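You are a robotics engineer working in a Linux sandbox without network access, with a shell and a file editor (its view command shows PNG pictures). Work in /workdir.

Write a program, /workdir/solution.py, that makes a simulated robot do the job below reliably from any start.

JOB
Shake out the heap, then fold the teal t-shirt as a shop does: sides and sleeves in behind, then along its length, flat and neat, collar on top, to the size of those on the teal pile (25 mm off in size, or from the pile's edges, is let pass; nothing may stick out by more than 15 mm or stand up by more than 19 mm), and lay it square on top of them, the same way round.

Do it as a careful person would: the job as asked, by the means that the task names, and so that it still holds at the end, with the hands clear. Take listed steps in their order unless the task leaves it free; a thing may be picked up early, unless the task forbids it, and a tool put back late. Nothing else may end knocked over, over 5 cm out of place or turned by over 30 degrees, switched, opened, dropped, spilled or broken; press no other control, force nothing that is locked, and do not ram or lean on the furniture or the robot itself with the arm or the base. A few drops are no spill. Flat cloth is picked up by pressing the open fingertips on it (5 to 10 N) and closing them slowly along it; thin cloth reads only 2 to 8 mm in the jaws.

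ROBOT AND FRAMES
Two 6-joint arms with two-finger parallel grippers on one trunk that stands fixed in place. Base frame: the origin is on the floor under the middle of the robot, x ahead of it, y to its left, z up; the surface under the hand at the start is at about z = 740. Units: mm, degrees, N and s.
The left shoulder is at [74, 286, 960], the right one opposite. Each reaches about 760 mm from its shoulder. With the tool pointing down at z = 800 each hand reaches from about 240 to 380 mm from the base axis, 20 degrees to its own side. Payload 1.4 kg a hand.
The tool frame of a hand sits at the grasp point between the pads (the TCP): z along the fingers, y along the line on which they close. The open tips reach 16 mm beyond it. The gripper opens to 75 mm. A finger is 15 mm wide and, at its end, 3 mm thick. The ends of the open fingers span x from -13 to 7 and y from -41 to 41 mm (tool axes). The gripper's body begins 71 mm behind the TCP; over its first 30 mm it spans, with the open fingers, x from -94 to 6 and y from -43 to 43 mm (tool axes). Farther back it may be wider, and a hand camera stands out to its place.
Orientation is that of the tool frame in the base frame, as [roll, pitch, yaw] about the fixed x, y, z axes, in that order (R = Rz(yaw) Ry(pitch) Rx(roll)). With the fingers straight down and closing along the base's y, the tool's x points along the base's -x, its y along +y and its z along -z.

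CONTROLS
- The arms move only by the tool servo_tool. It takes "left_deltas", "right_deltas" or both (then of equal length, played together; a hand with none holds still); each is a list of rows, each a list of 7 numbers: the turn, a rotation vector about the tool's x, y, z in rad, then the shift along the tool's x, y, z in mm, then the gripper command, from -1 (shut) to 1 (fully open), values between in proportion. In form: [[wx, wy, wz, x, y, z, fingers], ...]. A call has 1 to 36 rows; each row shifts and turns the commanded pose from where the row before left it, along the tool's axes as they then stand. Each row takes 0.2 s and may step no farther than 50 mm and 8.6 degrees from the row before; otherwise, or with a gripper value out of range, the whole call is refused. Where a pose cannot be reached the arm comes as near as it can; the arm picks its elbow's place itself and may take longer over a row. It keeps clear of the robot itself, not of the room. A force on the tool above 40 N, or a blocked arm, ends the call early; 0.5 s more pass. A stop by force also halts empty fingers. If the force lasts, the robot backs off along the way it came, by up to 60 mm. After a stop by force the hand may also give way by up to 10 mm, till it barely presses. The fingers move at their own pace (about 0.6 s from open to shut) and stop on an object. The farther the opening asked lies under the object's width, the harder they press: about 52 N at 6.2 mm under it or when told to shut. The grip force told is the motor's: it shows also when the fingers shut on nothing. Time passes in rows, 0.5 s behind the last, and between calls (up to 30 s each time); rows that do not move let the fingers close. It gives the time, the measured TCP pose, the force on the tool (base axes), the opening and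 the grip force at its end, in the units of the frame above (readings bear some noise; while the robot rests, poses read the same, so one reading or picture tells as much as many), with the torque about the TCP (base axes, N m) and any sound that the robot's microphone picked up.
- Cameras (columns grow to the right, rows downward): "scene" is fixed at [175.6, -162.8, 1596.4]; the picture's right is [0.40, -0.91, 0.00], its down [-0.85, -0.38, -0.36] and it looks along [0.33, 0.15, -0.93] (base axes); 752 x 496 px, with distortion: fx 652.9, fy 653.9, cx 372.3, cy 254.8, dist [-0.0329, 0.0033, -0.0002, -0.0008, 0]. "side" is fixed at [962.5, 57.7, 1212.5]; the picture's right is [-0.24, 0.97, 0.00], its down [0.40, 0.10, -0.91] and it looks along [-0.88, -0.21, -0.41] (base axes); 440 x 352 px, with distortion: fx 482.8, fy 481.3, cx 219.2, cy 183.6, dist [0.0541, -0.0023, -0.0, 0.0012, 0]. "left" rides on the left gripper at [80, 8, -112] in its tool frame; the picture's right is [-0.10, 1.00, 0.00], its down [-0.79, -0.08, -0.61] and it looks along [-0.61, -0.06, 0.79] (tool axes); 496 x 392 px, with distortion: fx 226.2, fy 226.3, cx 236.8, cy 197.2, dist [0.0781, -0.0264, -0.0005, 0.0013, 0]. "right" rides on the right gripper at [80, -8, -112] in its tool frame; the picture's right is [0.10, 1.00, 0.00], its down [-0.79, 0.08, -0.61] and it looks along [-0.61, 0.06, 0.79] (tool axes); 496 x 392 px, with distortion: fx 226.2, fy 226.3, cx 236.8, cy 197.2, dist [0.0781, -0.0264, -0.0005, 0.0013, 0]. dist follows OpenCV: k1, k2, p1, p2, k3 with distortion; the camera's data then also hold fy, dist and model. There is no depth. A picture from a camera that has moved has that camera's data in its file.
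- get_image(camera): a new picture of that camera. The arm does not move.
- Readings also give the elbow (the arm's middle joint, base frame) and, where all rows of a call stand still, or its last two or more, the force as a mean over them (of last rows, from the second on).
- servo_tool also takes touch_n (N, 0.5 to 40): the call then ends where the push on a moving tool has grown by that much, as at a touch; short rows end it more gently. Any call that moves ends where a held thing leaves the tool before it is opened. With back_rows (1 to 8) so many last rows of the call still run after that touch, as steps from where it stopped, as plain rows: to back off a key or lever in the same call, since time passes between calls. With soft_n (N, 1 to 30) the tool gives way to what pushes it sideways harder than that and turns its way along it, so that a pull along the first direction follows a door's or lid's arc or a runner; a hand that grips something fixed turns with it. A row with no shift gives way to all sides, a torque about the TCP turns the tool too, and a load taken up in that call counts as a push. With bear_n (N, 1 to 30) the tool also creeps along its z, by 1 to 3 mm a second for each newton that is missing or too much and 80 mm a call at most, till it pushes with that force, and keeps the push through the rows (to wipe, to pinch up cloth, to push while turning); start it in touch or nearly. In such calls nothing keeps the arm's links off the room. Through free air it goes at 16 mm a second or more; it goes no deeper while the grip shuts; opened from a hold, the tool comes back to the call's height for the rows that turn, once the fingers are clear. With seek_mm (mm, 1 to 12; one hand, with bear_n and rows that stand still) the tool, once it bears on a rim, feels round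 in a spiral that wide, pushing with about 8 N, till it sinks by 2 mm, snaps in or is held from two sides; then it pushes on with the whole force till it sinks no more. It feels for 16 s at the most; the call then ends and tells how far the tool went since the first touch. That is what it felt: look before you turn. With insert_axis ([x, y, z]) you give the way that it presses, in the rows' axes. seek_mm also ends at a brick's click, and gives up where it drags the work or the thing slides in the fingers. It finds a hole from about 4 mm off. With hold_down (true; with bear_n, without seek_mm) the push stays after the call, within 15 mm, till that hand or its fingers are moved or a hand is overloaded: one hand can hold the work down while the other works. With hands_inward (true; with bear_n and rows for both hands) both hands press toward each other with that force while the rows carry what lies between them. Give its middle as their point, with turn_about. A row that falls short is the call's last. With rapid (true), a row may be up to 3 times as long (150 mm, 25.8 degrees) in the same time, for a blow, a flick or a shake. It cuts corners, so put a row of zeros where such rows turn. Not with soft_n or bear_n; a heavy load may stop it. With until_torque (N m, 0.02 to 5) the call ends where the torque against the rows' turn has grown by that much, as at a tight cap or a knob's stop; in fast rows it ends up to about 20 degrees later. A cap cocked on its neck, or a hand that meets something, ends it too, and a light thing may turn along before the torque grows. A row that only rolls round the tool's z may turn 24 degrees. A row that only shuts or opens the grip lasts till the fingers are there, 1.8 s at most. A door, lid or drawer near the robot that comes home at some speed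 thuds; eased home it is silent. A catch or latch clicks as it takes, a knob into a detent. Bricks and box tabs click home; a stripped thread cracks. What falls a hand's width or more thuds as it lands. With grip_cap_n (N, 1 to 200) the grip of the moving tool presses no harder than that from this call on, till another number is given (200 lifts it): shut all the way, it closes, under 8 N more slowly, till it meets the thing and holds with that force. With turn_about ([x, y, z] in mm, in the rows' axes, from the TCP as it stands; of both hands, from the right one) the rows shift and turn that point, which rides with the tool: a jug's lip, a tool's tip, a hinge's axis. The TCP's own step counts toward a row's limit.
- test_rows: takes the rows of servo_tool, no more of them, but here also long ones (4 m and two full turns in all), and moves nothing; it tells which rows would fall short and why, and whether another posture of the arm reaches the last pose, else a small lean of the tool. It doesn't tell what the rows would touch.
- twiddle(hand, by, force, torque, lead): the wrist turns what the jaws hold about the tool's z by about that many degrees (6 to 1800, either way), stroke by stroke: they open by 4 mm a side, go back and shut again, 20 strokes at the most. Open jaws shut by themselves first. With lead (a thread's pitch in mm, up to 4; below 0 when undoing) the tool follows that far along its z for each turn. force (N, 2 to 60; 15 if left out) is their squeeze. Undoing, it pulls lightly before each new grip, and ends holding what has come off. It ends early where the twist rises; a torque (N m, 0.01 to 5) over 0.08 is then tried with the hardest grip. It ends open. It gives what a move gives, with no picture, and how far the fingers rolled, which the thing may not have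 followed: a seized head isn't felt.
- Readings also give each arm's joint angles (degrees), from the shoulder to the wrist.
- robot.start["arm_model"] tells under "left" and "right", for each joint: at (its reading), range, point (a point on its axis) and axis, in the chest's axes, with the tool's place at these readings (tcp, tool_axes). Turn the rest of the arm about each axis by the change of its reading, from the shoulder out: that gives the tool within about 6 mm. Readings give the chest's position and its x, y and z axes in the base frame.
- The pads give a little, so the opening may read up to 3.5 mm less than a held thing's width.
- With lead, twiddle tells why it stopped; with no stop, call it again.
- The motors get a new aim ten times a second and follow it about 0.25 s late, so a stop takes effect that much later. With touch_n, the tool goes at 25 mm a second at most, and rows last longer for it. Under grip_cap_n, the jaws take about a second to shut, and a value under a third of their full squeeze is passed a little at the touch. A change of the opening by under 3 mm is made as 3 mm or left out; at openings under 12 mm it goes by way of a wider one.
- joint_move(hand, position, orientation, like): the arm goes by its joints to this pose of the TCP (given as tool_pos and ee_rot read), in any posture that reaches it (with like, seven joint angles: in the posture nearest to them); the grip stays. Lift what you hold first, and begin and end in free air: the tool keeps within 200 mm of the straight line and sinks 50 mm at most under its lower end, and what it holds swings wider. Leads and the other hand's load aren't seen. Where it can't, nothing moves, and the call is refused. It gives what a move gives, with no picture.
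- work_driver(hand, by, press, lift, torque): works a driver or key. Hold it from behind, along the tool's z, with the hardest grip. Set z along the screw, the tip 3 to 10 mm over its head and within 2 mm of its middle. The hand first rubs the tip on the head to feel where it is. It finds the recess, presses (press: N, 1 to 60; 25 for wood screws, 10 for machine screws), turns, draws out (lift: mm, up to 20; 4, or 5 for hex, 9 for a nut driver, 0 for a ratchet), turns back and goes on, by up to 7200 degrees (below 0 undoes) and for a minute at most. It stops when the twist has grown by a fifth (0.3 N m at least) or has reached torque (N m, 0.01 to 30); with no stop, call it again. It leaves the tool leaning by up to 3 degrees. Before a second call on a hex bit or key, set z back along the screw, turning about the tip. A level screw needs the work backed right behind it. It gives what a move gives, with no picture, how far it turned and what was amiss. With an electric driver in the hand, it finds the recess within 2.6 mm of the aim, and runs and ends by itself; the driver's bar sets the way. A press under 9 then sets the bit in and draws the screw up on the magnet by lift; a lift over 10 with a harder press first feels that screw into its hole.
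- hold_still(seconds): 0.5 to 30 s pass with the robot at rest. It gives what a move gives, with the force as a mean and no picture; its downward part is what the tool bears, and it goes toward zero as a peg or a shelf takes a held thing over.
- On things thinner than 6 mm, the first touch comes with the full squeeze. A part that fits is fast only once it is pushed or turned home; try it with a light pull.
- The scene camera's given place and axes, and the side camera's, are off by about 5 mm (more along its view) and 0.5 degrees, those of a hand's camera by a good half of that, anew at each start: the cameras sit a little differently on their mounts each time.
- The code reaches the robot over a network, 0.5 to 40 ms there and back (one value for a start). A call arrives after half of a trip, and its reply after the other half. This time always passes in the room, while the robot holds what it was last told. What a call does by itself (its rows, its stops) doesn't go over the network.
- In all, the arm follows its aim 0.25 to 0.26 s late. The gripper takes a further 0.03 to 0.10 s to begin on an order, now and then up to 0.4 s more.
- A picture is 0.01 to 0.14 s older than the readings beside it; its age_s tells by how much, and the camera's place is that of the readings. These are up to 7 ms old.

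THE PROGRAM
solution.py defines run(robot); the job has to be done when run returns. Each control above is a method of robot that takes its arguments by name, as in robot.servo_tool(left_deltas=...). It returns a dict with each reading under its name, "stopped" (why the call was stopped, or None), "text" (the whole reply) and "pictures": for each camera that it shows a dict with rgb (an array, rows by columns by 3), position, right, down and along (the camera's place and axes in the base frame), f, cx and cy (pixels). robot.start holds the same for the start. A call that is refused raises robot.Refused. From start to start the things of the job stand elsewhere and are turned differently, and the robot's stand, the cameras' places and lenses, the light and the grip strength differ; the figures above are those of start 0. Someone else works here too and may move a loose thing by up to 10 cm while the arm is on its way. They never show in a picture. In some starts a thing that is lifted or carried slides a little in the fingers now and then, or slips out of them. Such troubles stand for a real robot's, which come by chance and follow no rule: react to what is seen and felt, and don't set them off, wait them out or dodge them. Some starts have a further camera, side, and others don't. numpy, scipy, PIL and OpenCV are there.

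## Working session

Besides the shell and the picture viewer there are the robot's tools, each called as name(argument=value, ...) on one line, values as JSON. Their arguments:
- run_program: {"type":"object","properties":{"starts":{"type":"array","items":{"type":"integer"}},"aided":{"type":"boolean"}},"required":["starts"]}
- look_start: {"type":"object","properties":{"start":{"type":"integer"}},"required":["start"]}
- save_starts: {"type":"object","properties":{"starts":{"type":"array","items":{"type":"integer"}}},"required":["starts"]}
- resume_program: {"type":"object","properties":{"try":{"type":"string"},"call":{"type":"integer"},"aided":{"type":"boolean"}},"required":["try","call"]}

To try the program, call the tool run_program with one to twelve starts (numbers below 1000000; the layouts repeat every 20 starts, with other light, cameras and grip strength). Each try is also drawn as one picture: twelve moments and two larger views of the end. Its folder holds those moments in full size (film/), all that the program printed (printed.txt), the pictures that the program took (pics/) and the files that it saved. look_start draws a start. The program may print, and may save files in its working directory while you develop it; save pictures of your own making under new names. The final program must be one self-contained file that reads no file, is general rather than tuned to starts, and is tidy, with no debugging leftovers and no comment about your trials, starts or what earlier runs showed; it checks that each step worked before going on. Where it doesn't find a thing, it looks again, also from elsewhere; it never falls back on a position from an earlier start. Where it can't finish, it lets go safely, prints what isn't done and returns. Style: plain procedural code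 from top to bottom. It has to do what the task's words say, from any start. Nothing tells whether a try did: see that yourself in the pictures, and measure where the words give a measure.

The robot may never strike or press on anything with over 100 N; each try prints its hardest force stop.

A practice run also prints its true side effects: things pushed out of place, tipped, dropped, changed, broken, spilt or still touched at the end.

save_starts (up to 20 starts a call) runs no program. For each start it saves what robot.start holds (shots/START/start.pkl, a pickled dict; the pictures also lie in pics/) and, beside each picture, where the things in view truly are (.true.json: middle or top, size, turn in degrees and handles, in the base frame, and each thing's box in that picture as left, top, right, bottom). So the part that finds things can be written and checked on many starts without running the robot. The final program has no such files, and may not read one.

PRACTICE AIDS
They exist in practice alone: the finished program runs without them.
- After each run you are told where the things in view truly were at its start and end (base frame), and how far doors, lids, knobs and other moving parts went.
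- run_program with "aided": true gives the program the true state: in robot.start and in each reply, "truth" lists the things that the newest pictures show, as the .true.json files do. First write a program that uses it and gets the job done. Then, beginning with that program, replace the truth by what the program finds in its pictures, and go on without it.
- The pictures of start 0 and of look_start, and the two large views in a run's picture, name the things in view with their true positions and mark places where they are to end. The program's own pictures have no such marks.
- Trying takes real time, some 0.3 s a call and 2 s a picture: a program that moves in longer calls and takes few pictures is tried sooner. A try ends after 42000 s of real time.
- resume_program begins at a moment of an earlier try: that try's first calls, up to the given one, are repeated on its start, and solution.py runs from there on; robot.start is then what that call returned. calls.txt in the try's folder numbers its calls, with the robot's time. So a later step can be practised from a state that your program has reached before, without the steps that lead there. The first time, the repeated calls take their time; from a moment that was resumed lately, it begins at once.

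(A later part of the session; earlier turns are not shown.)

```bash
cd /workdir && cat > w/pinches.py <<'E'
import glob,re,sys
for f in sorted(glob.glob('/workdir/runs/*/log.txt')):
    if int(f.split('/')[3][:3])<int(sys.argv[1]): continue
    last={}; t0=0; out=[]
    for l in open(f):
        m=re.match(r'#(\d+) (?:\d+r )?([\d.]+)s',l)
        if not m: continue
        t=float(m[2])
        for h,x,y,z,e,F,w in re.findall(r'\|([lr]) (-?\d+),(-?\d+),(-?\d+) e(\S+) F(\S+) w([\d.]+)',l):
            w=float(w)
            if h in last and last[h][0]>25 and w<12 and int(z)<790: out.append(f"{h}#{m[1]}({x},{y}) o{last[h][0]:.0f} F{last[h][1].split(',')[2]}/{F.split(',')[2]} {t-t0:.0f}s w{w}")
            last[h]=(w,F)
        t0=t
    if out: print(f.split('/')[3].replace('start',''),'; '.join(out))
E
python3 w/pinches.py 20 | cut -c1-420 | head -48
```

```text
020_32 r#105(339,-226) o52 F13/12 1s w2.9
021_32 l#116(528,390) o52 F7/6 1s w2.9; r#116(527,-236) o53 F6/4 1s w3.5
022_32 l#116(506,398) o52 F6/8 2s w2.6; r#116(484,-239) o53 F8/7 2s w3.6
023_27 r#46(568,-231) o52 F8/7 1s w3.6; l#62(446,111) o53 F9/10 1s w3.6; r#74(426,46) o52 F9/6 6s w4.2
023_32 l#58(607,6) o53 F6/5 1s w3.5; r#70(384,5) o52 F7/6 1s w3.1; l#89(453,116) o52 F4/5 1s w2.3
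024_27 r#46(569,-233) o52 F8/5 1s w3.4; l#62(427,120) o53 F7/7 1s w3.8; r#74(314,68) o52 F7/7 6s w6.2; l#92(394,-127) o52 F5/6 2s w3.6
024_32 r#58(624,22) o53 F3/4 1s w2.9; l#74(388,-49) o52 F13/11 1s w3.2
025_25 l#58(370,-86) o52 F8/6 1s w3.8; r#70(352,-56) o52 F8/8 2s w3.0; l#90(366,-156) o53 F8/6 6s w3.6; l#110(386,219) o52 F8/10 6s w8.4; r#110(420,-376) o52 F9/8 6s w3.2; l#128(546,226) o53 F7/6 6s w3.2; r#128(516,-400) o53 F6/9 6s w3.0
025_32 l#70(617,16) o53 F8/5 2s w3.9; r#82(412,-20) o52 F7/7 2s w2.9; l#102(361,35) o52 F7/7 1s w2.9; l#123(386,374) o52 F8/7 1s w3.0; r#123(423,-252) o53 F7/7 1s w2.9
031_25 l#146(304,-145) o53 F7/7 6s w4.6; r#146(554,-122) o52 F6/6 6s w3.0
033_25 l#146(307,-145) o53 F7/8 2s w3.4; r#146(555,-122) o52 F7/7 2s w3.0
036_25 r#46(378,-60) o52 F10/9 1s w3.2; l#58(384,-111) o52 F8/7 2s w5.1; r#76(316,42) o53 F11/9 2s w3.0
036_32 r#46(626,24) o52 F4/4 1s w2.7; l#58(336,-52) o53 F8/6 6s w4.2; r#77(387,201) o52 F6/4 1s w2.0
037_25 r#46(377,-58) o52 F9/9 1s w3.0; l#58(412,-87) o52 F11/8 2s w4.0; r#80(314,-149) o52 F12/10 1s w2.9; l#102(540,228) o45 F8/8 6s w3.6; r#102(560,-379) o45 F8/6 6s w4.2; l#124(460,228) o42 F7/6 1s w2.3; r#124(331,-262) o41 F14/13 1s w2.7
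037_32 r#46(621,18) o53 F5/4 1s w2.9; l#58(340,-88) o52 F7/7 2s w6.6; r#79(404,36) o52 F6/5 1s w3.2
039_25 l#124(458,230) o42 F6/7 1s w2.3; r#124(331,-260) o41 F17/11 1s w1.9
041_25 l#153(643,267) o45 F6/6 1s w2.9; r#153(407,271) o45 F6/6 1s w3.2
043_25 l#182(655,238) o75 F6/8 2s w6.8; r#182(457,246) o75 F6/4 2s w4.2
046_25 l#124(458,228) o42 F6/7 1s w2.3; r#124(332,-260) o41 F16/13 1s w2.1; l#146(582,274) o30 F5/5 1s w1.5; r#146(355,273) o30 F6/4 1s w2.1
052_25 l#147(283,139) o49 F14/10 2s w4.2; r#147(281,-80) o49 F14/10 2s w3.6
057_25 l#148(270,132) o45 F11/7 1s w1.7; r#148(278,-96) o45 F16/12 1s w2.7
059_25 r#265(688,-136) o45 F2/2 1s w4.4
061_25 l#102(545,231) o41 F8/6 6s w3.4; r#102(560,-386) o41 F8/5 6s w3.8; l#130(462,223) o41 F7/7 1s w2.5; r#130(355,-267) o41 F8/6 1s w1.9
062_25 l#102(545,230) o41 F7/9 6s w3.4; r#102(558,-386) o41 F8/6 6s w3.4
063_25 l#102(544,230) o41 F10/8 6s w4.4; r#102(558,-386) o41 F7/6 6s w3.2; l#121(484,231) o41 F6/5 1s w2.3; r#121(359,-220) o41 F8/8 1s w2.3
064_25 l#102(545,230) o41 F8/10 6s w4.6; r#102(558,-385) o41 F7/6 6s w2.9; l#123(468,229) o41 F6/9 1s w2.3; r#123(368,-225) o41 F10/9 1s w1.7; l#154(257,123) o45 F9/7 1s w2.1; r#154(278,-120) o45 F19/12 1s w1.7; l#201(252,55) o45 F2/1 1s w3.6; r#201(344,-128) o44 F-0/-0 1s w5.9; r#275(660,-102) o45 F-0/2 1s w6.3
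065_32 r#46(624,22) o53 F4/5 1s w2.7; l#66(373,88) o53 F9/8 6s w3.2; l#85(375,-174) o52 F8/8 6s w5.1; r#108(425,31) o53 F5/6 2s w3.2; l#141(591,188) o41 F9/8 6s w1.8; r#141(633,-332) o41 F5/7 6s w3.5; l#161(378,203) o41 F7/8 1s w2.3; r#161(382,-174) o41 F6/8 1s w2.2; l#192(272,152) o45 F20/20 1s w1.4; r#192(255,-82) o45 F9/10 1s w1.8
066_40 r#46(617,-250) o53 F6/6 2s w3.1; l#58(394,-182) o52 F7/6 6s w4.5; r#80(426,-146) o52 F7/6 2s w3.1; l#103(632,214) o41 F4/5 6s w2.4; r#103(593,-409) o41 F5/6 6s w3.8; l#125(492,149) o41 F11/7 6s w2.8; r#125(713,-424) o42 F3/4 6s w2.4
066_53 r#58(396,92) o52 F6/6 1s w3.3; l#70(426,-132) o52 F5/4 1s w2.9; r#93(375,10) o53 F7/7 2s w2.9; l#116(556,226) o41 F9/6 6s w2.5; r#116(620,-388) o41 F4/7 6s w0.4; r#119(624,-390) o41 F7/7 6s w3.4; l#141(671,257) o41 F6/4 6s w3.1; r#141(654,-351) o41 F4/5 6s w2.4
```

```bash
cd /workdir; wc -l w/parts/*.py; cat w/parts/a_motion.py
```

```text
  176 w/parts/a_motion.py
  299 w/parts/b_see.py
  227 w/parts/c_hands.py
  466 w/parts/d_shirt.py
 1168 total
import re

import cv2
import numpy as np
from scipy import ndimage
from scipy.optimize import least_squares
from scipy.spatial.transform import Rotation

TABLE_Z = 740.0
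HANDS = ("left", "right")
SIDE = {"left": 1.0, "right": -1.0}
UP = np.array([0.0, 0.0, 1.0])

# Joint ranges that are used (turntable, shoulder, elbow, wrist pitch, wrist yaw, roll).
JOINT_LOW = np.array([-100, -80, 27, -84, -80, -115.0])
JOINT_HIGH = np.array([100, 112, 160, 85, 80, 115.0])
REST = {"left": (-8, -10, 85, 75, 0, 0), "right": (0, -10, 85, 75, 0, 0)}

robot = None
aim = {}        # hand -> [position, rotation, grip], as last commanded
readings = {}   # the newest readings
rolls = dict.fromkeys(HANDS, 0.0)   # how far each hand is rolled about its fingers, camera inward
holding = set()   # the hands that hold cloth
# How things truly stand against their readings. For a hand: the six joints' offsets (degrees) and the
# arm's shift (mm); then, for every camera, its turn (degrees) and shift (mm) on its mount.
errors = {"left": np.zeros(15), "right": np.zeros(15), "scene": np.zeros(6)}


class Trouble(Exception):
    """A step did not work; the hands let go and the job is looked at anew."""


# ---------------------------------------------------------------- arm geometry

def unit(degrees):
    return np.array([np.cos(np.radians(degrees)), np.sin(np.radians(degrees))])


def bearing(v):
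    return np.degrees(np.arctan2(v[1], v[0]))


def wrap(degrees):
    return (degrees + 180) % 360 - 180


def at_height(xy, z):
    return np.array([xy[0], xy[1], z], float)


def shoulder(hand):
    return np.array([60.0, 300.0 * SIDE[hand], 960.0])


def reach(hand, spot):
    return np.linalg.norm(spot - shoulder(hand)[:2], axis=-1)


def tool_axes(heading, tilt, roll=0):
    """Fingers down, swung up by tilt towards heading; but for a roll, the jaws close level and across it."""
    h, t = np.broadcast_arrays(np.radians(heading), np.radians(tilt))
    z = np.stack([np.sin(t) * np.cos(h), np.sin(t) * np.sin(h), -np.cos(t)], -1)
    y = np.stack([-np.sin(h), np.cos(h), np.zeros(h.shape)], -1)
    return np.stack([np.cross(y, z), y, z], -1) @ Rotation.from_euler("z", roll, degrees=True).as_matrix()


def joints_for(hand, position, axes):
    """Joint angles for one pose, or for a stack of poses."""
    x, z = axes[..., 0], axes[..., 2]
    wrist = position - 166.2 * z - 44.4 * x - shoulder(hand)
    turn = np.arctan2(wrist[..., 1], wrist[..., 0])
    out = np.stack([np.cos(turn), np.sin(turn), np.zeros(turn.shape)], -1)
    yaw = np.arcsin(np.clip((z * np.cross(UP, out)).sum(-1), -1, 1))
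    pitch = (np.arctan2((z * out).sum(-1), z[..., 2]) + np.pi / 2) % (2 * np.pi) - np.pi / 2
    r = np.hypot(wrist[..., 0], wrist[..., 1]) - 20 - 74 * np.sin(pitch)
    h = wrist[..., 2] - 74 * np.cos(pitch)
    bend = np.arccos(np.clip((r * r + h * h - 264 ** 2 - 252.3 ** 2) / (2 * 264 * 252.3), -1, 1))
    lift = np.arctan2(r, h) - np.arctan2(252.3 * np.sin(bend), 264 + 252.3 * np.cos(bend))
    elbow = bend + np.radians(13.76)
    x0 = np.cos(pitch)[..., None] * out - np.sin(pitch)[..., None] * UP
    roll = np.arctan2((x * np.cross(z, x0)).sum(-1), (x * x0).sum(-1))
    return np.degrees(np.stack([turn, lift, elbow, pitch - lift - elbow, yaw, roll], -1))


def pose_for(hand, joints):
    """The pose for one set of joint angles, or for a stack of them."""
    turn, lift, elbow, wrist_pitch, yaw, roll = np.split(np.radians(joints), 6, -1)
    out = np.cos(turn) * (1, 0, 0) + np.sin(turn) * (0, 1, 0)
    pitch = lift + elbow + wrist_pitch
    upper, fore, last, x0 = (np.sin(a) * out + np.cos(a) * UP
                             for a in (lift, lift + elbow - np.radians(13.76), pitch, pitch + np.pi / 2))
    wrist = shoulder(hand) + 20 * out + 264 * upper + 252.3 * fore + 74 * last
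    z = np.cos(yaw) * last + np.sin(yaw) * np.cross(UP, out)
    x = np.cos(roll) * x0 + np.sin(roll) * np.cross(z, x0)
    return wrist + 166.2 * z + 44.4 * x, np.stack([x, np.cross(z, x), z], -1)


def arm_shift(hand, error):
    """The arms are set up so that the joints' offsets do not move a hand that points down straight ahead."""
    ahead = np.array([0, 20, 108, 52, 0, 0.0])
    return error[6:9] + pose_for(hand, ahead)[0] - pose_for(hand, ahead + error[:6])[0]


def true_pose(hand, joints, error=None):
    error = errors[hand] if error is None else error
    position, axes = pose_for(hand, joints + error[:6])
    return position + arm_shift(hand, error), axes


def true_joints(hand, position, axes):
    """The joint readings at which the tool truly has this pose."""
    return joints_for(hand, position - arm_shift(hand, errors[hand]), axes) - errors[hand][:6]


def in_range(joints):
    return ((joints >= JOINT_LOW) & (joints <= JOINT_HIGH)).all(-1)


# ---------------------------------------------------------------- moving

def measured(hand):
    return np.array(readings[hand + "_tool_pos"], float)


def adopt_measured(hand):
    aim[hand][0] = measured(hand)
    aim[hand][1] = Rotation.from_euler("xyz", readings[hand + "_ee_rot"], degrees=True).as_matrix()


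def play(poses, grip=None):
    """Runs the hands through their poses, one a row, and checks that they got there."""
    done = 0
    while done < len(next(iter(poses.values()))):
        deltas = {}
        for hand, path in poses.items():
            rows = []
            for position, axes in path[done:done + 36]:
                last_position, last_axes, last_grip = aim[hand]
                aim[hand] = [position, axes, last_grip if grip is None or hand in holding else grip]
                rows.append([*Rotation.from_matrix(last_axes.T @ axes).as_rotvec(),
                             *(last_axes.T @ (position - last_position)), aim[hand][2]])
            deltas[hand + "_deltas"] = np.array(rows, float).tolist()
        steps = np.vstack(list(deltas.values()))
        rapid = bool(np.linalg.norm(steps[:, 3:6], axis=1).max() > 49
                     or np.linalg.norm(steps[:, :3], axis=1).max() > np.radians(8.4))
        reply = robot.servo_tool(rapid=rapid, **deltas)
        readings.update(reply)
        short = re.search(r"out of reach\D*(\d+)", reply["text"])   # such a row is the call's last
        done += int(short[1]) if short else len(rows)
        missed = max(np.linalg.norm(measured(hand) - path[done - 1][0]) for hand, path in poses.items())
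        if reply["stopped"] or short or missed > 70:
            for hand in poses:
                adopt_measured(hand)
            if reply["stopped"] or missed > 40:
                raise Trouble(reply["stopped"] or "an arm fell short of its aim")
        for hand in holding:
            if readings[hand + "_grip_width"] < 0.5:
                raise Trouble(f"the {hand} hand has lost the cloth")


def sweep(routes, pace=100, grip=None, rest=0):
    """Moves the hands together through lists of joint angles, at most pace mm a row."""
    current = {hand: joints_for(hand, *aim[hand][:2]) for hand in routes}
    poses = {hand: [] for hand in routes}
    for leg in zip(*routes.values()):
        goal = dict(zip(routes, np.array(leg, float)))
        count = 1
        for hand in routes:
            samples = [pose_for(hand, q) for q in np.linspace(current[hand], goal[hand], 7)]
            for (p0, r0), (p1, r1) in zip(samples, samples[1:]):
                turn = np.degrees(Rotation.from_matrix(r0.T @ r1).magnitude())
                count = max(count, int(np.ceil(6 * max(np.linalg.norm(p1 - p0) / pace, turn / 20))))
        for hand in routes:
            poses[hand] += [pose_for(hand, q) for q in np.linspace(current[hand], goal[hand], count + 1)[1:]]
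        current = goal
    play({hand: path + path[-1:] * rest for hand, path in poses.items()}, grip)
```

```bash
cd /workdir; cat w/parts/b_see.py
```

```text
from a_motion import *
# ---------------------------------------------------------------- outlines on the table

TABLE_SIZE = (800.0, 1400.0)
BOARD_SIZE = (392.0, 322.0)
PILE_SIZE = (372.0, 286.0)
PILE_Z = TABLE_Z + 47
# Landmarks: their size, the layer of a picture that shows their edge, its height and its least step.
TABLE = {"table": (TABLE_SIZE, "light", TABLE_Z, 0.12)}
BOARD = {"board": (BOARD_SIZE, "wood", TABLE_Z + 5, 0.35)}

# The map of the table top: cell size, and the place of every cell.
CELL = 2.5
MAP_ORIGIN = np.array([50.0, -1000.0])
MAP_XY = MAP_ORIGIN + CELL * np.moveaxis(np.mgrid[:440, :640], 0, -1)


def rectangle(length, width):
    return np.array([(-1, -1), (1, -1), (1, 1), (-1, 1), (-1, -1)]) * (length / 2, width / 2)


def turned(points, degrees):
    c, s = unit(degrees)
    return np.asarray(points, float) @ np.array([[c, s], [-s, c]])


def placed(points, pose):
    """From a thing's own frame to the base frame; pose is x, y and turn."""
    return turned(points, pose[2]) + pose[:2]


def local(points, pose):
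    return turned(np.asarray(points, float) - pose[:2], -pose[2])


def inside(points, pose, size, margin=0):
    return (np.abs(local(points, pose)) < np.array(size) / 2 - margin).all(-1)


def beads(corners, spacing):
    """Points along a counter-clockwise line of corners, and their outward normals."""
    points, normals = [], []
    for a, b in zip(corners[:-1], corners[1:]):
        length = np.linalg.norm(b - a)
        count = max(1, round(length / spacing))
        points += [a + (b - a) * (k + 0.5) / count for k in range(count)]
        normals += [turned((b - a) / length, -90)] * count
    return np.array(points), np.array(normals)


def on_map(field, points):
    cells = (np.asarray(points, float) - MAP_ORIGIN) / CELL
    return ndimage.map_coordinates(np.asarray(field, np.float32), np.moveaxis(cells, -1, 0).reshape(2, -1),
                                   order=1).reshape(cells.shape[:-1])


def slopes_of(field, band):
    """The field's gradient on a map of half the size, smoothed over band mm; nan counts as no slope."""
    slopes = np.gradient(cv2.GaussianBlur(np.asarray(field, np.float32), (5, 5), 1)[::2, ::2])
    return np.array([cv2.GaussianBlur(np.nan_to_num(slope), (0, 0), band / CELL / 2) for slope in slopes])


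def best_poses(slopes, points, normals, turns):
    """For each turn, the place where a field falls off most across the outline; best first."""
    shape = (384, 480)
    spectra = np.fft.rfft2(slopes, shape)
    found = []
    for turn in turns:
        cells = np.round(turned(points, turn) / (2 * CELL)).astype(int) % shape
        kernel = np.zeros((2, *shape), np.float32)
        np.add.at(kernel, (slice(None), *cells.T), -turned(normals, turn).T)
        score = np.fft.irfft2((spectra * np.fft.rfft2(kernel).conj()).sum(0), shape)
        score = score[:slopes.shape[1], :slopes.shape[2]]
        cell = np.unravel_index(score.argmax(), score.shape)
        found.append((score[cell], np.array([*(MAP_ORIGIN + 2 * CELL * np.array(cell)), turn])))
    return [pose for _, pose in sorted(found, key=lambda item: -item[0])]


def edge_offsets(value_at, points, normals, reach, least):
    """How far along each normal the value falls most steeply; nan where it does not."""
    steps = np.arange(-reach - 4, reach + 4.01, 1.0)
    values = value_at(points[:, None] + normals[:, None] * steps[:, None])
    falls = ndimage.gaussian_filter1d(values[:, :-8] - values[:, 8:], 1.5, axis=1)
    best = np.nan_to_num(falls).argmax(1)
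    sure = (falls[np.arange(len(best)), best] > least) & (best > 0) & (best < falls.shape[1] - 1)
    return np.where(sure, steps[best + 4], np.nan)


def settle(field, points, normals, pose, reaches=(25, 12, 8)):
    """Draws an outline onto the field's edge; gives the pose and what is left at each point."""
    def offsets(reach):
        return edge_offsets(lambda p: on_map(field, p), placed(points, pose), turned(normals, pose[2]), reach, 0.3)

    pose = np.array(pose, float)
    for reach in reaches:
        off = offsets(reach)
        sure = np.isfinite(off)
        if sure.sum() < 5:
            break
        across = turned(normals[sure], pose[2])
        goal = placed(points[sure], pose) + across * off[sure, None]
        pose = pose + least_squares(
            lambda step: np.r_[((placed(points[sure], pose + step) - goal) * across).sum(1), 0.05 * step],
            np.zeros(3), loss="cauchy", f_scale=reach / 3).x
    return pose, offsets(30)


# ---------------------------------------------------------------- seeing

# Two postures of both arms; their four pictures cover the part of the table that is in reach.
VIEWS = ({"left": (2, 25, 79, 71, -43, -100), "right": (52, -2, 91, 74, -28, -106)},
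         {"left": (-55, 3, 69, 79, 37, 110), "right": (-16, 24, 60, 82, -24, -110)})
# Lower views, like the stances of the work, that serve to calibrate the arms: left x, y, heading, tilt.
NEAR_VIEWS = ((300, 300, 0, 0), (600, 300, 0, 30), (300, 200, 60, 0), (350, 330, -70, 0))
# What the shut gripper hides of its own camera's picture, in focal lengths from the centre.
GRIPPER_SHADOW = np.array([(-0.08, -0.22), (0.08, -0.22), (0.38, 0.22), (0.44, 0.41), (0.86, 0.45),
                           (0.86, 1.5), (-0.86, 1.5), (-0.86, 0.45), (-0.44, 0.41), (-0.38, 0.22)])
BEAM = (160.0, 440.0, 900.0)   # how far the robot's own beam reaches ahead, sideways and up

# How large each part of a camera's error is likely to be.
HAND_SPREAD = np.array([0.5, 0.5, 0.5, 3.5, 1.5, 3.5, 2.5, 2.5, 2.5, 0.3, 0.3, 0.3, 2, 2, 2.5])
SPREAD = {"left": HAND_SPREAD, "right": HAND_SPREAD, "scene": np.array([0.35, 0.35, 0.35, 3.5, 3.5, 3.5])}

world = {}   # the poses of the table, the board and the pile, as last seen


def prepare(picture, camera, joints=None):
    """Adds to a picture its brightness, tealness and woodness, and how far each pixel is from its rims."""
    rgb = picture["rgb"].astype(np.float32)
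    clear = np.ones(rgb.shape[:2], np.uint8)
    if camera in HANDS:
        shadow = GRIPPER_SHADOW * picture["f"] + (picture["cx"], picture["cy"])
        cv2.fillPoly(clear, [shadow.round().astype(np.int32)], 0)
    bright, spread = rgb.mean(2), np.ptp(rgb, axis=2)
    plain = (clear > 0) & (spread < 0.35 * bright)
    white = np.median(rgb[plain & (bright >= np.percentile(bright[plain], 60))], axis=0)
    red, green, blue = np.moveaxis(cv2.GaussianBlur(rgb / white, (0, 0), 0.6), -1, 0)
    light = np.log((red + green + blue) / 3 + 0.05)
    teal = np.clip((np.minimum(green, 1.15 * blue) - red) / (green + red + 0.08) / 0.27, 0, 1)
    return {**picture, "camera": camera, "joints": joints,
            "colour": np.dstack([red, green, blue]),
            "light": light, "teal": teal,
            "cloth": np.where((teal < 0.4) & (light < -1.1), np.float32("nan"), teal),
            "wood": np.clip((red - blue) / (red + blue + 0.15) / 0.27, 0, 1),
            "clear": cv2.distanceTransform(np.pad(clear, 1), cv2.DIST_L2, 3)[1:-1, 1:-1]}


def eye(picture, error=None):
    """True place and axes of the camera that took a picture."""
    camera = picture["camera"]
    error = errors[camera] if error is None else error
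    place, axes = np.array(picture["position"]), np.array([picture["right"], picture["down"], picture["along"]]).T
    if camera in HANDS:
        read_tool, read_axes = pose_for(camera, picture["joints"])
        true_tool, true_axes = true_pose(camera, picture["joints"], error)
        turn = true_axes @ read_axes.T
        place, axes = true_tool + turn @ (place - read_tool), turn @ axes
    return place + axes @ error[-3:], axes @ cv2.Rodrigues(np.radians(error[-6:-3]))[0]


def in_picture(picture, layer, points, z, error=None):
    """A layer of the picture at points of a level plane; nan where these are not in view."""
    place, axes = eye(picture, error)
    rays = (points - place[:2]) @ axes[:2] + (z - place[2]) * axes[2]
    x, y = np.moveaxis(np.clip(rays[..., :2] / np.maximum(rays[..., 2:], 1), -1.4, 1.4), -1, 0)
    k1, k2, p1, p2, k3 = picture["dist"]
    r2 = x * x + y * y
    scale = 1 + k1 * r2 + k2 * r2 ** 2 + k3 * r2 ** 3
    u = (picture["f"] * (x * scale + 2 * p1 * x * y + p2 * (r2 + 2 * x * x)) + picture["cx"]).astype(np.float32)
    v = (picture["fy"] * (y * scale + p1 * (r2 + 2 * y * y) + 2 * p2 * x * y) + picture["cy"]).astype(np.float32)
    passing = place[:2] + (points - place[:2]) * (place[2] - BEAM[2]) / (place[2] - z)
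    hidden = (passing[..., 0] < BEAM[0]) & (np.abs(passing[..., 1]) < BEAM[1])
    values = cv2.remap(picture[layer], u, v, cv2.INTER_LINEAR)
    values[hidden | (r2 > 1.95) | (cv2.remap(picture["clear"], u, v, cv2.INTER_LINEAR) < 2)] = np.nan
    return values


def chart(pictures, layer, z, past_pile=False):
    """Maps a layer at height z, each cell mostly from the picture that sees it best; nan where none does."""
    total, weights = 0, 0
    for picture in pictures:
        place, _ = eye(picture)
        slant = np.linalg.norm(MAP_XY - place[:2], axis=-1) / (place[2] - z)
        margin = np.nan_to_num(in_picture(picture, "clear", MAP_XY, z))
        values = in_picture(picture, layer, MAP_XY, z)
        weight = np.minimum(margin / 15, 1) ** 2 / (0.4 + slant ** 2) ** 4
        if past_pile:
            for height in (z, PILE_Z):
                passing = place[:2] + (MAP_XY - place[:2]) * (place[2] - height) / (place[2] - z)
                weight *= ~inside(passing, world["board"], BOARD_SIZE, -5)
        weight = (weight[..., None] if values.ndim == 3 else weight) * np.isfinite(values)
        total, weights = total + weight * np.nan_to_num(values), weights + weight
    return (total / np.where(weights > 1e-8, weights, np.nan)).astype(np.float32)


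def sightings(picture, landmarks, reach):
    """Rays to where a picture shows the landmarks' edges, with the points of the edges that they belong to."""
    place, axes = eye(picture)
    for name, (size, layer, z, least) in landmarks.items():
        points, normals = beads(rectangle(*size), 12)
        where, across = placed(points, world[name]), turned(normals, world[name][2])
        off = edge_offsets(lambda p: in_picture(picture, layer, p, z), where, across, reach, least)
        rays = np.c_[where + across * off[:, None], np.full(len(off), z)] - place
        pixel = np.maximum((rays ** 2).sum(1) / (place[2] - z) / 230, 1.2)
        shaded = (normals[:, 0] > 0.5) & (name == "table")   # the wall's shadow blurs the far edge
        sure = pixel < 9
        yield name, z, rays[sure] @ axes, points[sure], normals[sure], (pixel + 12 * shaded)[sure]


def align(pictures, landmarks, reaches, cameras=()):
    """Adjusts the landmarks' poses, and these cameras' errors, till all pictures agree on the landmarks' edges."""
    unknowns = {**{camera: errors[camera] for camera in cameras}, **{name: world[name] for name in landmarks}}
    state = np.concatenate(list(unknowns.values()))
    cuts = np.cumsum([len(value) for value in unknowns.values()])[:-1]
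    prior = np.diag(np.concatenate([SPREAD[camera] ** -2 for camera in cameras] + [np.zeros(3 * len(landmarks))]))

    def misfit(values):
        trial, terms = dict(zip(unknowns, np.split(values, cuts))), []
        for picture, edges in zip(pictures, seen):
            place, axes = eye(picture, trial.get(picture["camera"]))
            for name, z, rays, points, normals, pixel in edges:
                rays = rays @ axes.T
                hits = place[:2] + rays[:, :2] * (z - place[2]) / rays[:, 2:]
                terms.append(((local(hits, trial[name]) - points) * normals).sum(1) / pixel)
        return np.concatenate(terms)

    for reach in reaches:
        seen = [list(sightings(picture, landmarks, reach)) for picture in pictures]
        off = misfit(state)
        slopes = np.array([misfit(state + nudge) - off for nudge in 0.01 * np.eye(len(state))]).T / 0.01
        step = np.zeros(len(state))
        for tolerance in np.geomspace(reach / 3, max(0.5, reach / 12), 12):
            weighted = slopes.T * 0.3 / tolerance ** 2 / (1 + ((off + slopes @ step) / tolerance) ** 2)
            step = -np.linalg.solve(weighted @ slopes + prior + 1e-3 * np.eye(len(state)),
                                    weighted @ off + prior @ state)
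        state = state + step
        for name, value in zip(unknowns, np.split(state, cuts)):
            (errors if name in errors else world)[name] = value


def best_wrist(pictures, landmarks):
    """Tries all likely offsets of a wrist and gives those that show the landmarks' edges best."""
    trials = np.mgrid[-9:9.1:1, -4:4.1:1, -10:10.1:1.25].reshape(3, -1).T @ np.eye(3, len(HAND_SPREAD), 3)
    oddness = ((trials / HAND_SPREAD) ** 2).sum(1)
    trials, score = trials[oddness < 10], -oddness[oddness < 10] / 4
    for name, (size, layer, z, least) in landmarks.items():
        points, normals = beads(rectangle(*size), 25)
        where, across = placed(points, world[name]), turned(normals, world[name][2])
        line = where[:, None] + across[:, None] * np.array([-35, -12, 12])[:, None]
        for index, trial in enumerate(trials):
            for picture in pictures:
                deep, inside, outside = in_picture(picture, layer, line, z, trial).T
                score[index] += np.nansum(np.clip((inside - outside) / least, 0, 2) * (deep > outside))
    return trials[score.argmax()]


def calibrate(high, low):
    """Finds the table, the board, and how the arms and cameras truly stand against their readings."""
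    slopes = sum(slopes_of(in_picture(picture, "light", MAP_XY, TABLE_Z), 20) for picture in high)
    world["table"] = best_poses(slopes, *beads(rectangle(*TABLE_SIZE), 20), range(-30, 31, 2))[0]
    align(high, TABLE, (80, 60, 40, 20), errors)
    slopes = sum(slopes_of(in_picture(picture, "teal", MAP_XY, PILE_Z), 15) for picture in high)
    world["board"] = best_poses(slopes, *beads(rectangle(*PILE_SIZE), 10), range(-44, 45, 2))[0]
    align(high, TABLE | BOARD, (35, 20), errors)
    for hand in HANDS:
        errors[hand] = best_wrist([picture for picture in high if picture["camera"] == hand], TABLE | BOARD)
    align(high + low, TABLE | BOARD, (30, 25, 20, 12, 8, 6, 6), errors)


def find_board(pictures):
    wood = np.where(inside(MAP_XY, world["table"], TABLE_SIZE, -40), chart(pictures, "wood", TABLE_Z + 5), np.nan)
    world["board"] = best_poses(slopes_of(wood, 5), *beads(rectangle(*BOARD_SIZE), 10), range(-44, 45, 2))[0]
    align(pictures, BOARD, (15, 8, 6))


def take_picture(camera):
    joints = joints_for(camera, *aim[camera][:2]) if camera in HANDS else None
    return prepare(robot.get_image(camera=camera)["pictures"][camera], camera, joints)


def look(hands=HANDS):
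    """Pictures of the table from above, by the cameras of these empty hands."""
    pictures = []
    for view in VIEWS:
        sweep({hand: [view[hand]] for hand in hands}, grip=-1, rest=1)
        pictures += [take_picture(hand) for hand in hands]
    sweep({hand: [REST[hand]] for hand in hands})
    return pictures


def find_bearings():
    """Looks from above and from nearby, and calibrates by what is seen."""
    high, low = [take_picture("scene")] + look(), []
    for x, y, heading, tilt in NEAR_VIEWS:
        sweep({hand: [joints_for(hand, np.array([x, y * SIDE[hand], 940.0]), tool_axes(heading * SIDE[hand], tilt))]
               for hand in HANDS}, rest=1)
        low += [take_picture(hand) for hand in HANDS]
    sweep({hand: [REST[hand]] for hand in HANDS})
    calibrate(high, low)
```

```bash
cd /workdir; cat w/parts/c_hands.py
```

```text
from b_see import *
# ---------------------------------------------------------------- working with the fingertips

FINGER = 14.0   # from the grasp point to where cloth is held, along the fingers
SLANT = 0.55   # how far off square the board can be pushed
# The hand's camera, body and wrist: where they are on the tool, how far the robot's beam keeps them off, and their girth.
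BULKY_PARTS = (((80, 0, -112), (201, 490, 892), 30), ((-44, 0, -100), (252, 540, 1060), 55), ((-44, 0, -166), (0, 0, 0), 55))
SWIVELS, TILTS = np.meshgrid(np.arange(-90, 91, 5.0), np.arange(-30, 124, 3.0), indexing="ij")


def tip_of(hand, read=False):
    """Where the fingertips are told to be, or where they are read to be, corrected."""
    axes = Rotation.from_euler("xyz", readings[hand + "_ee_rot"], degrees=True).as_matrix()
    position, axes = true_pose(hand, joints_for(hand, *((measured(hand), axes) if read else aim[hand][:2])))
    return position + FINGER * axes[:, 2]


def stance(hand):
    """Heading and tilt of the tool, as it is told to be."""
    axes = true_pose(hand, joints_for(hand, *aim[hand][:2]))[1]
    heading = wrap(bearing(axes[:, :2] @ unit(90 + rolls[hand] * SIDE[hand])) - 90)
    return heading, np.degrees(np.arctan2(axes[:2, 2] @ unit(heading), -axes[2, 2]))


def options(hand, tip, heading, firmness=1.0, lean=0, roll=0, finger=FINGER):
    """Joint angles and awkwardness of every stance that puts the fingertips here; inf where none does."""
    axes = tool_axes(heading + SWIVELS, TILTS, -roll * SIDE[hand])
    joints = true_joints(hand, tip - finger * axes[..., 2], axes)
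    room = np.minimum(joints - JOINT_LOW, JOINT_HIGH - joints)
    clear = room.min(-1) > 0
    for corner, gap in (((100, 0, -112), 22), ((0, 50, -75), -8), ((0, -50, -75), -8)):
        place = at_height(tip, max(tip[2], TABLE_Z + 6)) + axes @ np.subtract(corner, (0, 0, finger))
        clear &= place[..., 2] > gap + np.where(inside(place[..., :2], world["board"], PILE_SIZE, -15), PILE_Z, TABLE_Z)
    tool, axes = pose_for(hand, joints)
    clear &= reach(hand, (tool - axes @ (44.4, 0, 166.2))[..., :2]) > 80   # the wrist keeps off the turntable's axis
    for part, keep_out, girth in BULKY_PARTS:
        place = tool + axes @ part
        clear &= (np.abs(place) > keep_out).any(-1)
        clear &= local(place[..., :2], world["table"])[..., 1] < TABLE_SIZE[1] / 2 + 60 - girth
    cost = firmness * (SWIVELS / 20) ** 2 + ((TILTS - lean) / (12 if lean else 50)) ** 2
    cost += (np.maximum(0, 10 - room) ** 2).sum(-1) / 60
    return joints, np.where(clear, cost, np.inf)


def awkwardness(hand, tip, heading=0.0, firmness=1.0, roll=0):
    return options(hand, tip, heading, firmness, roll=roll)[1].min()


def postures(hand, tips, turns, firmness, lean, start=None):
    """The smoothest and least awkward joint angles along a path of the fingertips; turns are headings and rolls."""
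    def change(swivel, tilt):
        return ((SWIVELS - swivel) / 5) ** 2 + ((TILTS - tilt) / 6) ** 2

    totals, choices = [], []
    total = np.zeros(SWIVELS.shape) if start is None else change(start[0] - turns[0][0], start[1])
    steps = -np.add.outer(np.arange(-3, 4) ** 2, (np.arange(-6, 7) / 2) ** 2)
    for tip, (heading, roll) in zip(tips, turns):
        joints, cost = options(hand, tip, heading, firmness, lean, roll)
        total = ndimage.grey_erosion(total, structure=steps, mode="nearest") + cost
        if not np.isfinite(total.min()):
            raise Trouble(f"the {hand} hand cannot reach {np.round(tip)}")
        totals.append(total)
        choices.append(joints)
    path, onward = [], 0
    for total, joints in zip(totals[::-1], choices[::-1]):
        best = np.unravel_index((total + onward).argmin(), total.shape)
        onward = change(SWIVELS[best], TILTS[best])
        path.append(joints[best])
    return path[::-1]


def carry(paths, headings=None, pace=45, firmness=1.0, lean=0, roll=None):
    """Moves the fingertips together along lines of points, turning evenly to the given headings and roll."""
    corners = {hand: np.array([tip_of(hand), *path], float) for hand, path in paths.items()}
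    legs = np.max([np.linalg.norm(np.diff(points, axis=0), axis=1) for points in corners.values()], axis=0)
    turn = max(abs(heading - stance(hand)[0]) for hand, heading in headings.items()) if headings else 0
    counts = np.ceil(np.maximum(legs / pace, turn / 8 * legs / (legs.sum() + 1e-6))).clip(1).astype(int)
    routes = {}
    for hand, points in corners.items():
        tips = np.vstack([np.linspace(a, b, count + 1)[1:] for a, b, count in zip(points, points[1:], counts)])
        first = stance(hand)
        last = headings[hand] if headings else first[0], rolls[hand] if roll is None else roll
        routes[hand] = postures(hand, tips, np.linspace((first[0], rolls[hand]), last, len(tips) + 1)[1:], firmness, lean, first)
    if roll is not None:
        rolls.update(dict.fromkeys(paths, roll))
    sweep(routes, 140)


def shift(moves, grip=None, rows=1):
    """Small moves of the hands that leave their turn as it is."""
    play({hand: [(aim[hand][0] + np.array(move) * k / rows, aim[hand][1]) for k in range(1, rows + 1)]
          for hand, move in moves.items()}, grip)


def ease_off(hands):
    """Takes the push off hands that press on the table, so that they do not spring aside when they rise."""
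    shift({hand: measured(hand) - aim[hand][0] for hand in hands}, rows=2)


def retire(hands):
    """Takes empty hands up and back to where they rest."""
    routes = {}
    for hand in hands:
        joints = joints_for(hand, *aim[hand][:2])
        raised = joints - (0, 25, 0, 0, 0, 0) if aim[hand][0][2] < 1000 else joints
        routes[hand] = [raised, REST[hand]]
    sweep(routes)


def peek(hand, spot, offsets=(-90, 90)):
    """Pictures of the table before and behind a spot, by the camera of an empty hand."""
    pictures = []
    for offset in offsets:
        joints, cost = options(hand, at_height(np.add(spot, (offset, 0)), TABLE_Z), 0, 3, finger=320)
        sweep({hand: [joints[np.unravel_index(cost.argmin(), cost.shape)]]}, grip=-1, rest=1)
        pictures.append(take_picture(hand))
    return pictures


def hover(spots, headings, grip, firmness, lean=0, roll=0, height=18):
    """Brings open hands from above to just over their spots."""
    routes = {}
    for hand, spot in spots.items():
        tips = [at_height(spot, TABLE_Z + height + above) for above in (152, 102, 52, 0)]
        routes[hand] = postures(hand, tips, [(headings[hand], roll)] * 4, firmness, lean)
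        rolls[hand] = roll
    sweep({hand: route[:3] for hand, route in routes.items()}, grip=grip)
    sweep({hand: route[3:] for hand, route in routes.items()}, pace=30)


def pinch(spots, headings, opening=0.4, firmness=1.0, lean=0):
    """Presses the open fingertips on the cloth and shuts them along it, across the heading."""
    hover(spots, headings, opening, firmness, lean)
    for depth in (14, 24):
        moves = {}
        for hand, spot in spots.items():
            softness = max(-130, reach(hand, spot) - 400) / 22
            moves[hand] = at_height(0.7 * (spot - tip_of(hand, read=True)[:2]).clip(-10, 10),
                                    TABLE_Z - depth - softness - tip_of(hand)[2])
        shift(moves, rows=3)
        shift({hand: (0, 0, 0) for hand in spots}, grip=-1)
        holding.update(hand for hand in spots if readings[hand + "_grip_width"] > 1)
        spots = {hand: spot for hand, spot in spots.items() if hand not in holding}
        if not spots:
            return
        shift({hand: (0, 0, TABLE_Z + 25 - tip_of(hand)[2]) for hand in spots}, grip=opening, rows=3)
    raise Trouble("the fingers did not pick up the cloth")


def let_go(hands):
    """Opens the hands and draws them up."""
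    holding.difference_update(hands)
    shift({hand: (0, 0, 0) for hand in hands}, grip=0.2)
    carry({hand: [tip_of(hand) + 40 * UP, at_height(tip_of(hand), max(tip_of(hand)[2] + 50, TABLE_Z + 200))]
           for hand in hands}, firmness=0.3)


def gap():
    return np.linalg.norm(tip_of("left", read=True) - tip_of("right", read=True))


def pull_taut():
    """Moves the hands apart till the cloth between them holds them back; gives its length."""
    across = tip_of("left") - tip_of("right")
    across /= np.linalg.norm(across)
    while gap() < 860:
        strain = np.linalg.norm(tip_of("left") - tip_of("right")) - gap()
        if strain > 30:
            return gap()
        carry({hand: [tip_of(hand) + (50 - strain) / 2 * SIDE[hand] * across] for hand in HANDS}, firmness=0.3)
    raise Trouble("the hands do not hold the same cloth")


def shake(hands, stroke, times=2):
    carry({hand: [tip_of(hand) + np.array(stroke) * out for out in (1, 1, 0, 0) * times] for hand in hands},
          pace=140, firmness=0.3)


def slide(spots, poses, heading, opening):
    """Slides cloth through poses under the fingertips; the spots and the heading are in its own frame."""
    def pressed(some):
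        return {hand: [at_height(placed(spot, pose), TABLE_Z - 7) for pose in some] for hand, spot in spots.items()}

    hover({hand: placed(spot, poses[0]) for hand, spot in spots.items()}, dict.fromkeys(spots, poses[0][2] + heading), opening, 3)
    carry(pressed(poses[:1]), pace=15, firmness=3)
    spots = {hand: local(tip_of(hand, read=True)[:2], poses[0]) for hand in spots}
    carry(pressed(poses[1:]), dict.fromkeys(spots, poses[-1][2] + heading), 28, 3)
    shift({hand: at_height(placed(spot, poses[-1]) - tip_of(hand, read=True)[:2], 0) for hand, spot in spots.items()}, rows=2)
    ease_off(spots)
    carry({hand: [tip_of(hand) + z * UP for z in (50, 180)] for hand in spots})
    retire(spots)


def moved(pose, step):
    """A pose shifted along its own axes."""
    return np.array([*placed(step, pose), pose[2]])


def push_line(board, goal):
    """Where a fingertip starts, meets the board's edge and ends, to push it to the goal and turn it on the way."""
    move = local(goal[:2], board)
    way = np.array([np.clip(move[0] / abs(move[1]), -SLANT, SLANT), np.sign(move[1])])
    distance = min(abs(move[1]), 220)
    lever = np.radians(goal[2] - board[2]) * 110 / np.expm1(distance / 275)
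    contact = -way * (BOARD_SIZE[1] / 2 + 3) + (np.clip(lever, -30, 30) * way[1], 0)
    for nearer in range(0, 121, 20):
        line = placed(contact - (nearer, 0) + np.outer([-16, 0, min(distance + 10, 240 - 1.5 * nearer)], way), board)
        if awkwardness("right", at_height(line[0], TABLE_Z), board[2], 10) < 8:
            return line
    raise Trouble("the board's edge is out of reach")


def move_board(goal, good):
    """Pushes the board towards a goal with the right hand's shut fingers till it is seen in a good place."""
    for _ in range(9):
        board = world["board"]
        if good(board) or abs(local(goal[:2], board)[1]) < 8:
            return
        print('board', board, 'goal', goal)
        start, contact, end = push_line(board, goal)
        hover({"right": start}, {"right": board[2]}, -1, 10)
        carry({"right": [at_height(point, TABLE_Z + 1) for point in (start, end)]}, {"right": board[2]}, 15, 10)
        clear = end + start - contact
        carry({"right": [at_height(clear, TABLE_Z + 10), at_height(clear, TABLE_Z + 190)]}, firmness=3)
        retire(["right"])
        find_board(look())
    raise Trouble("the board would not slide to its place")
```

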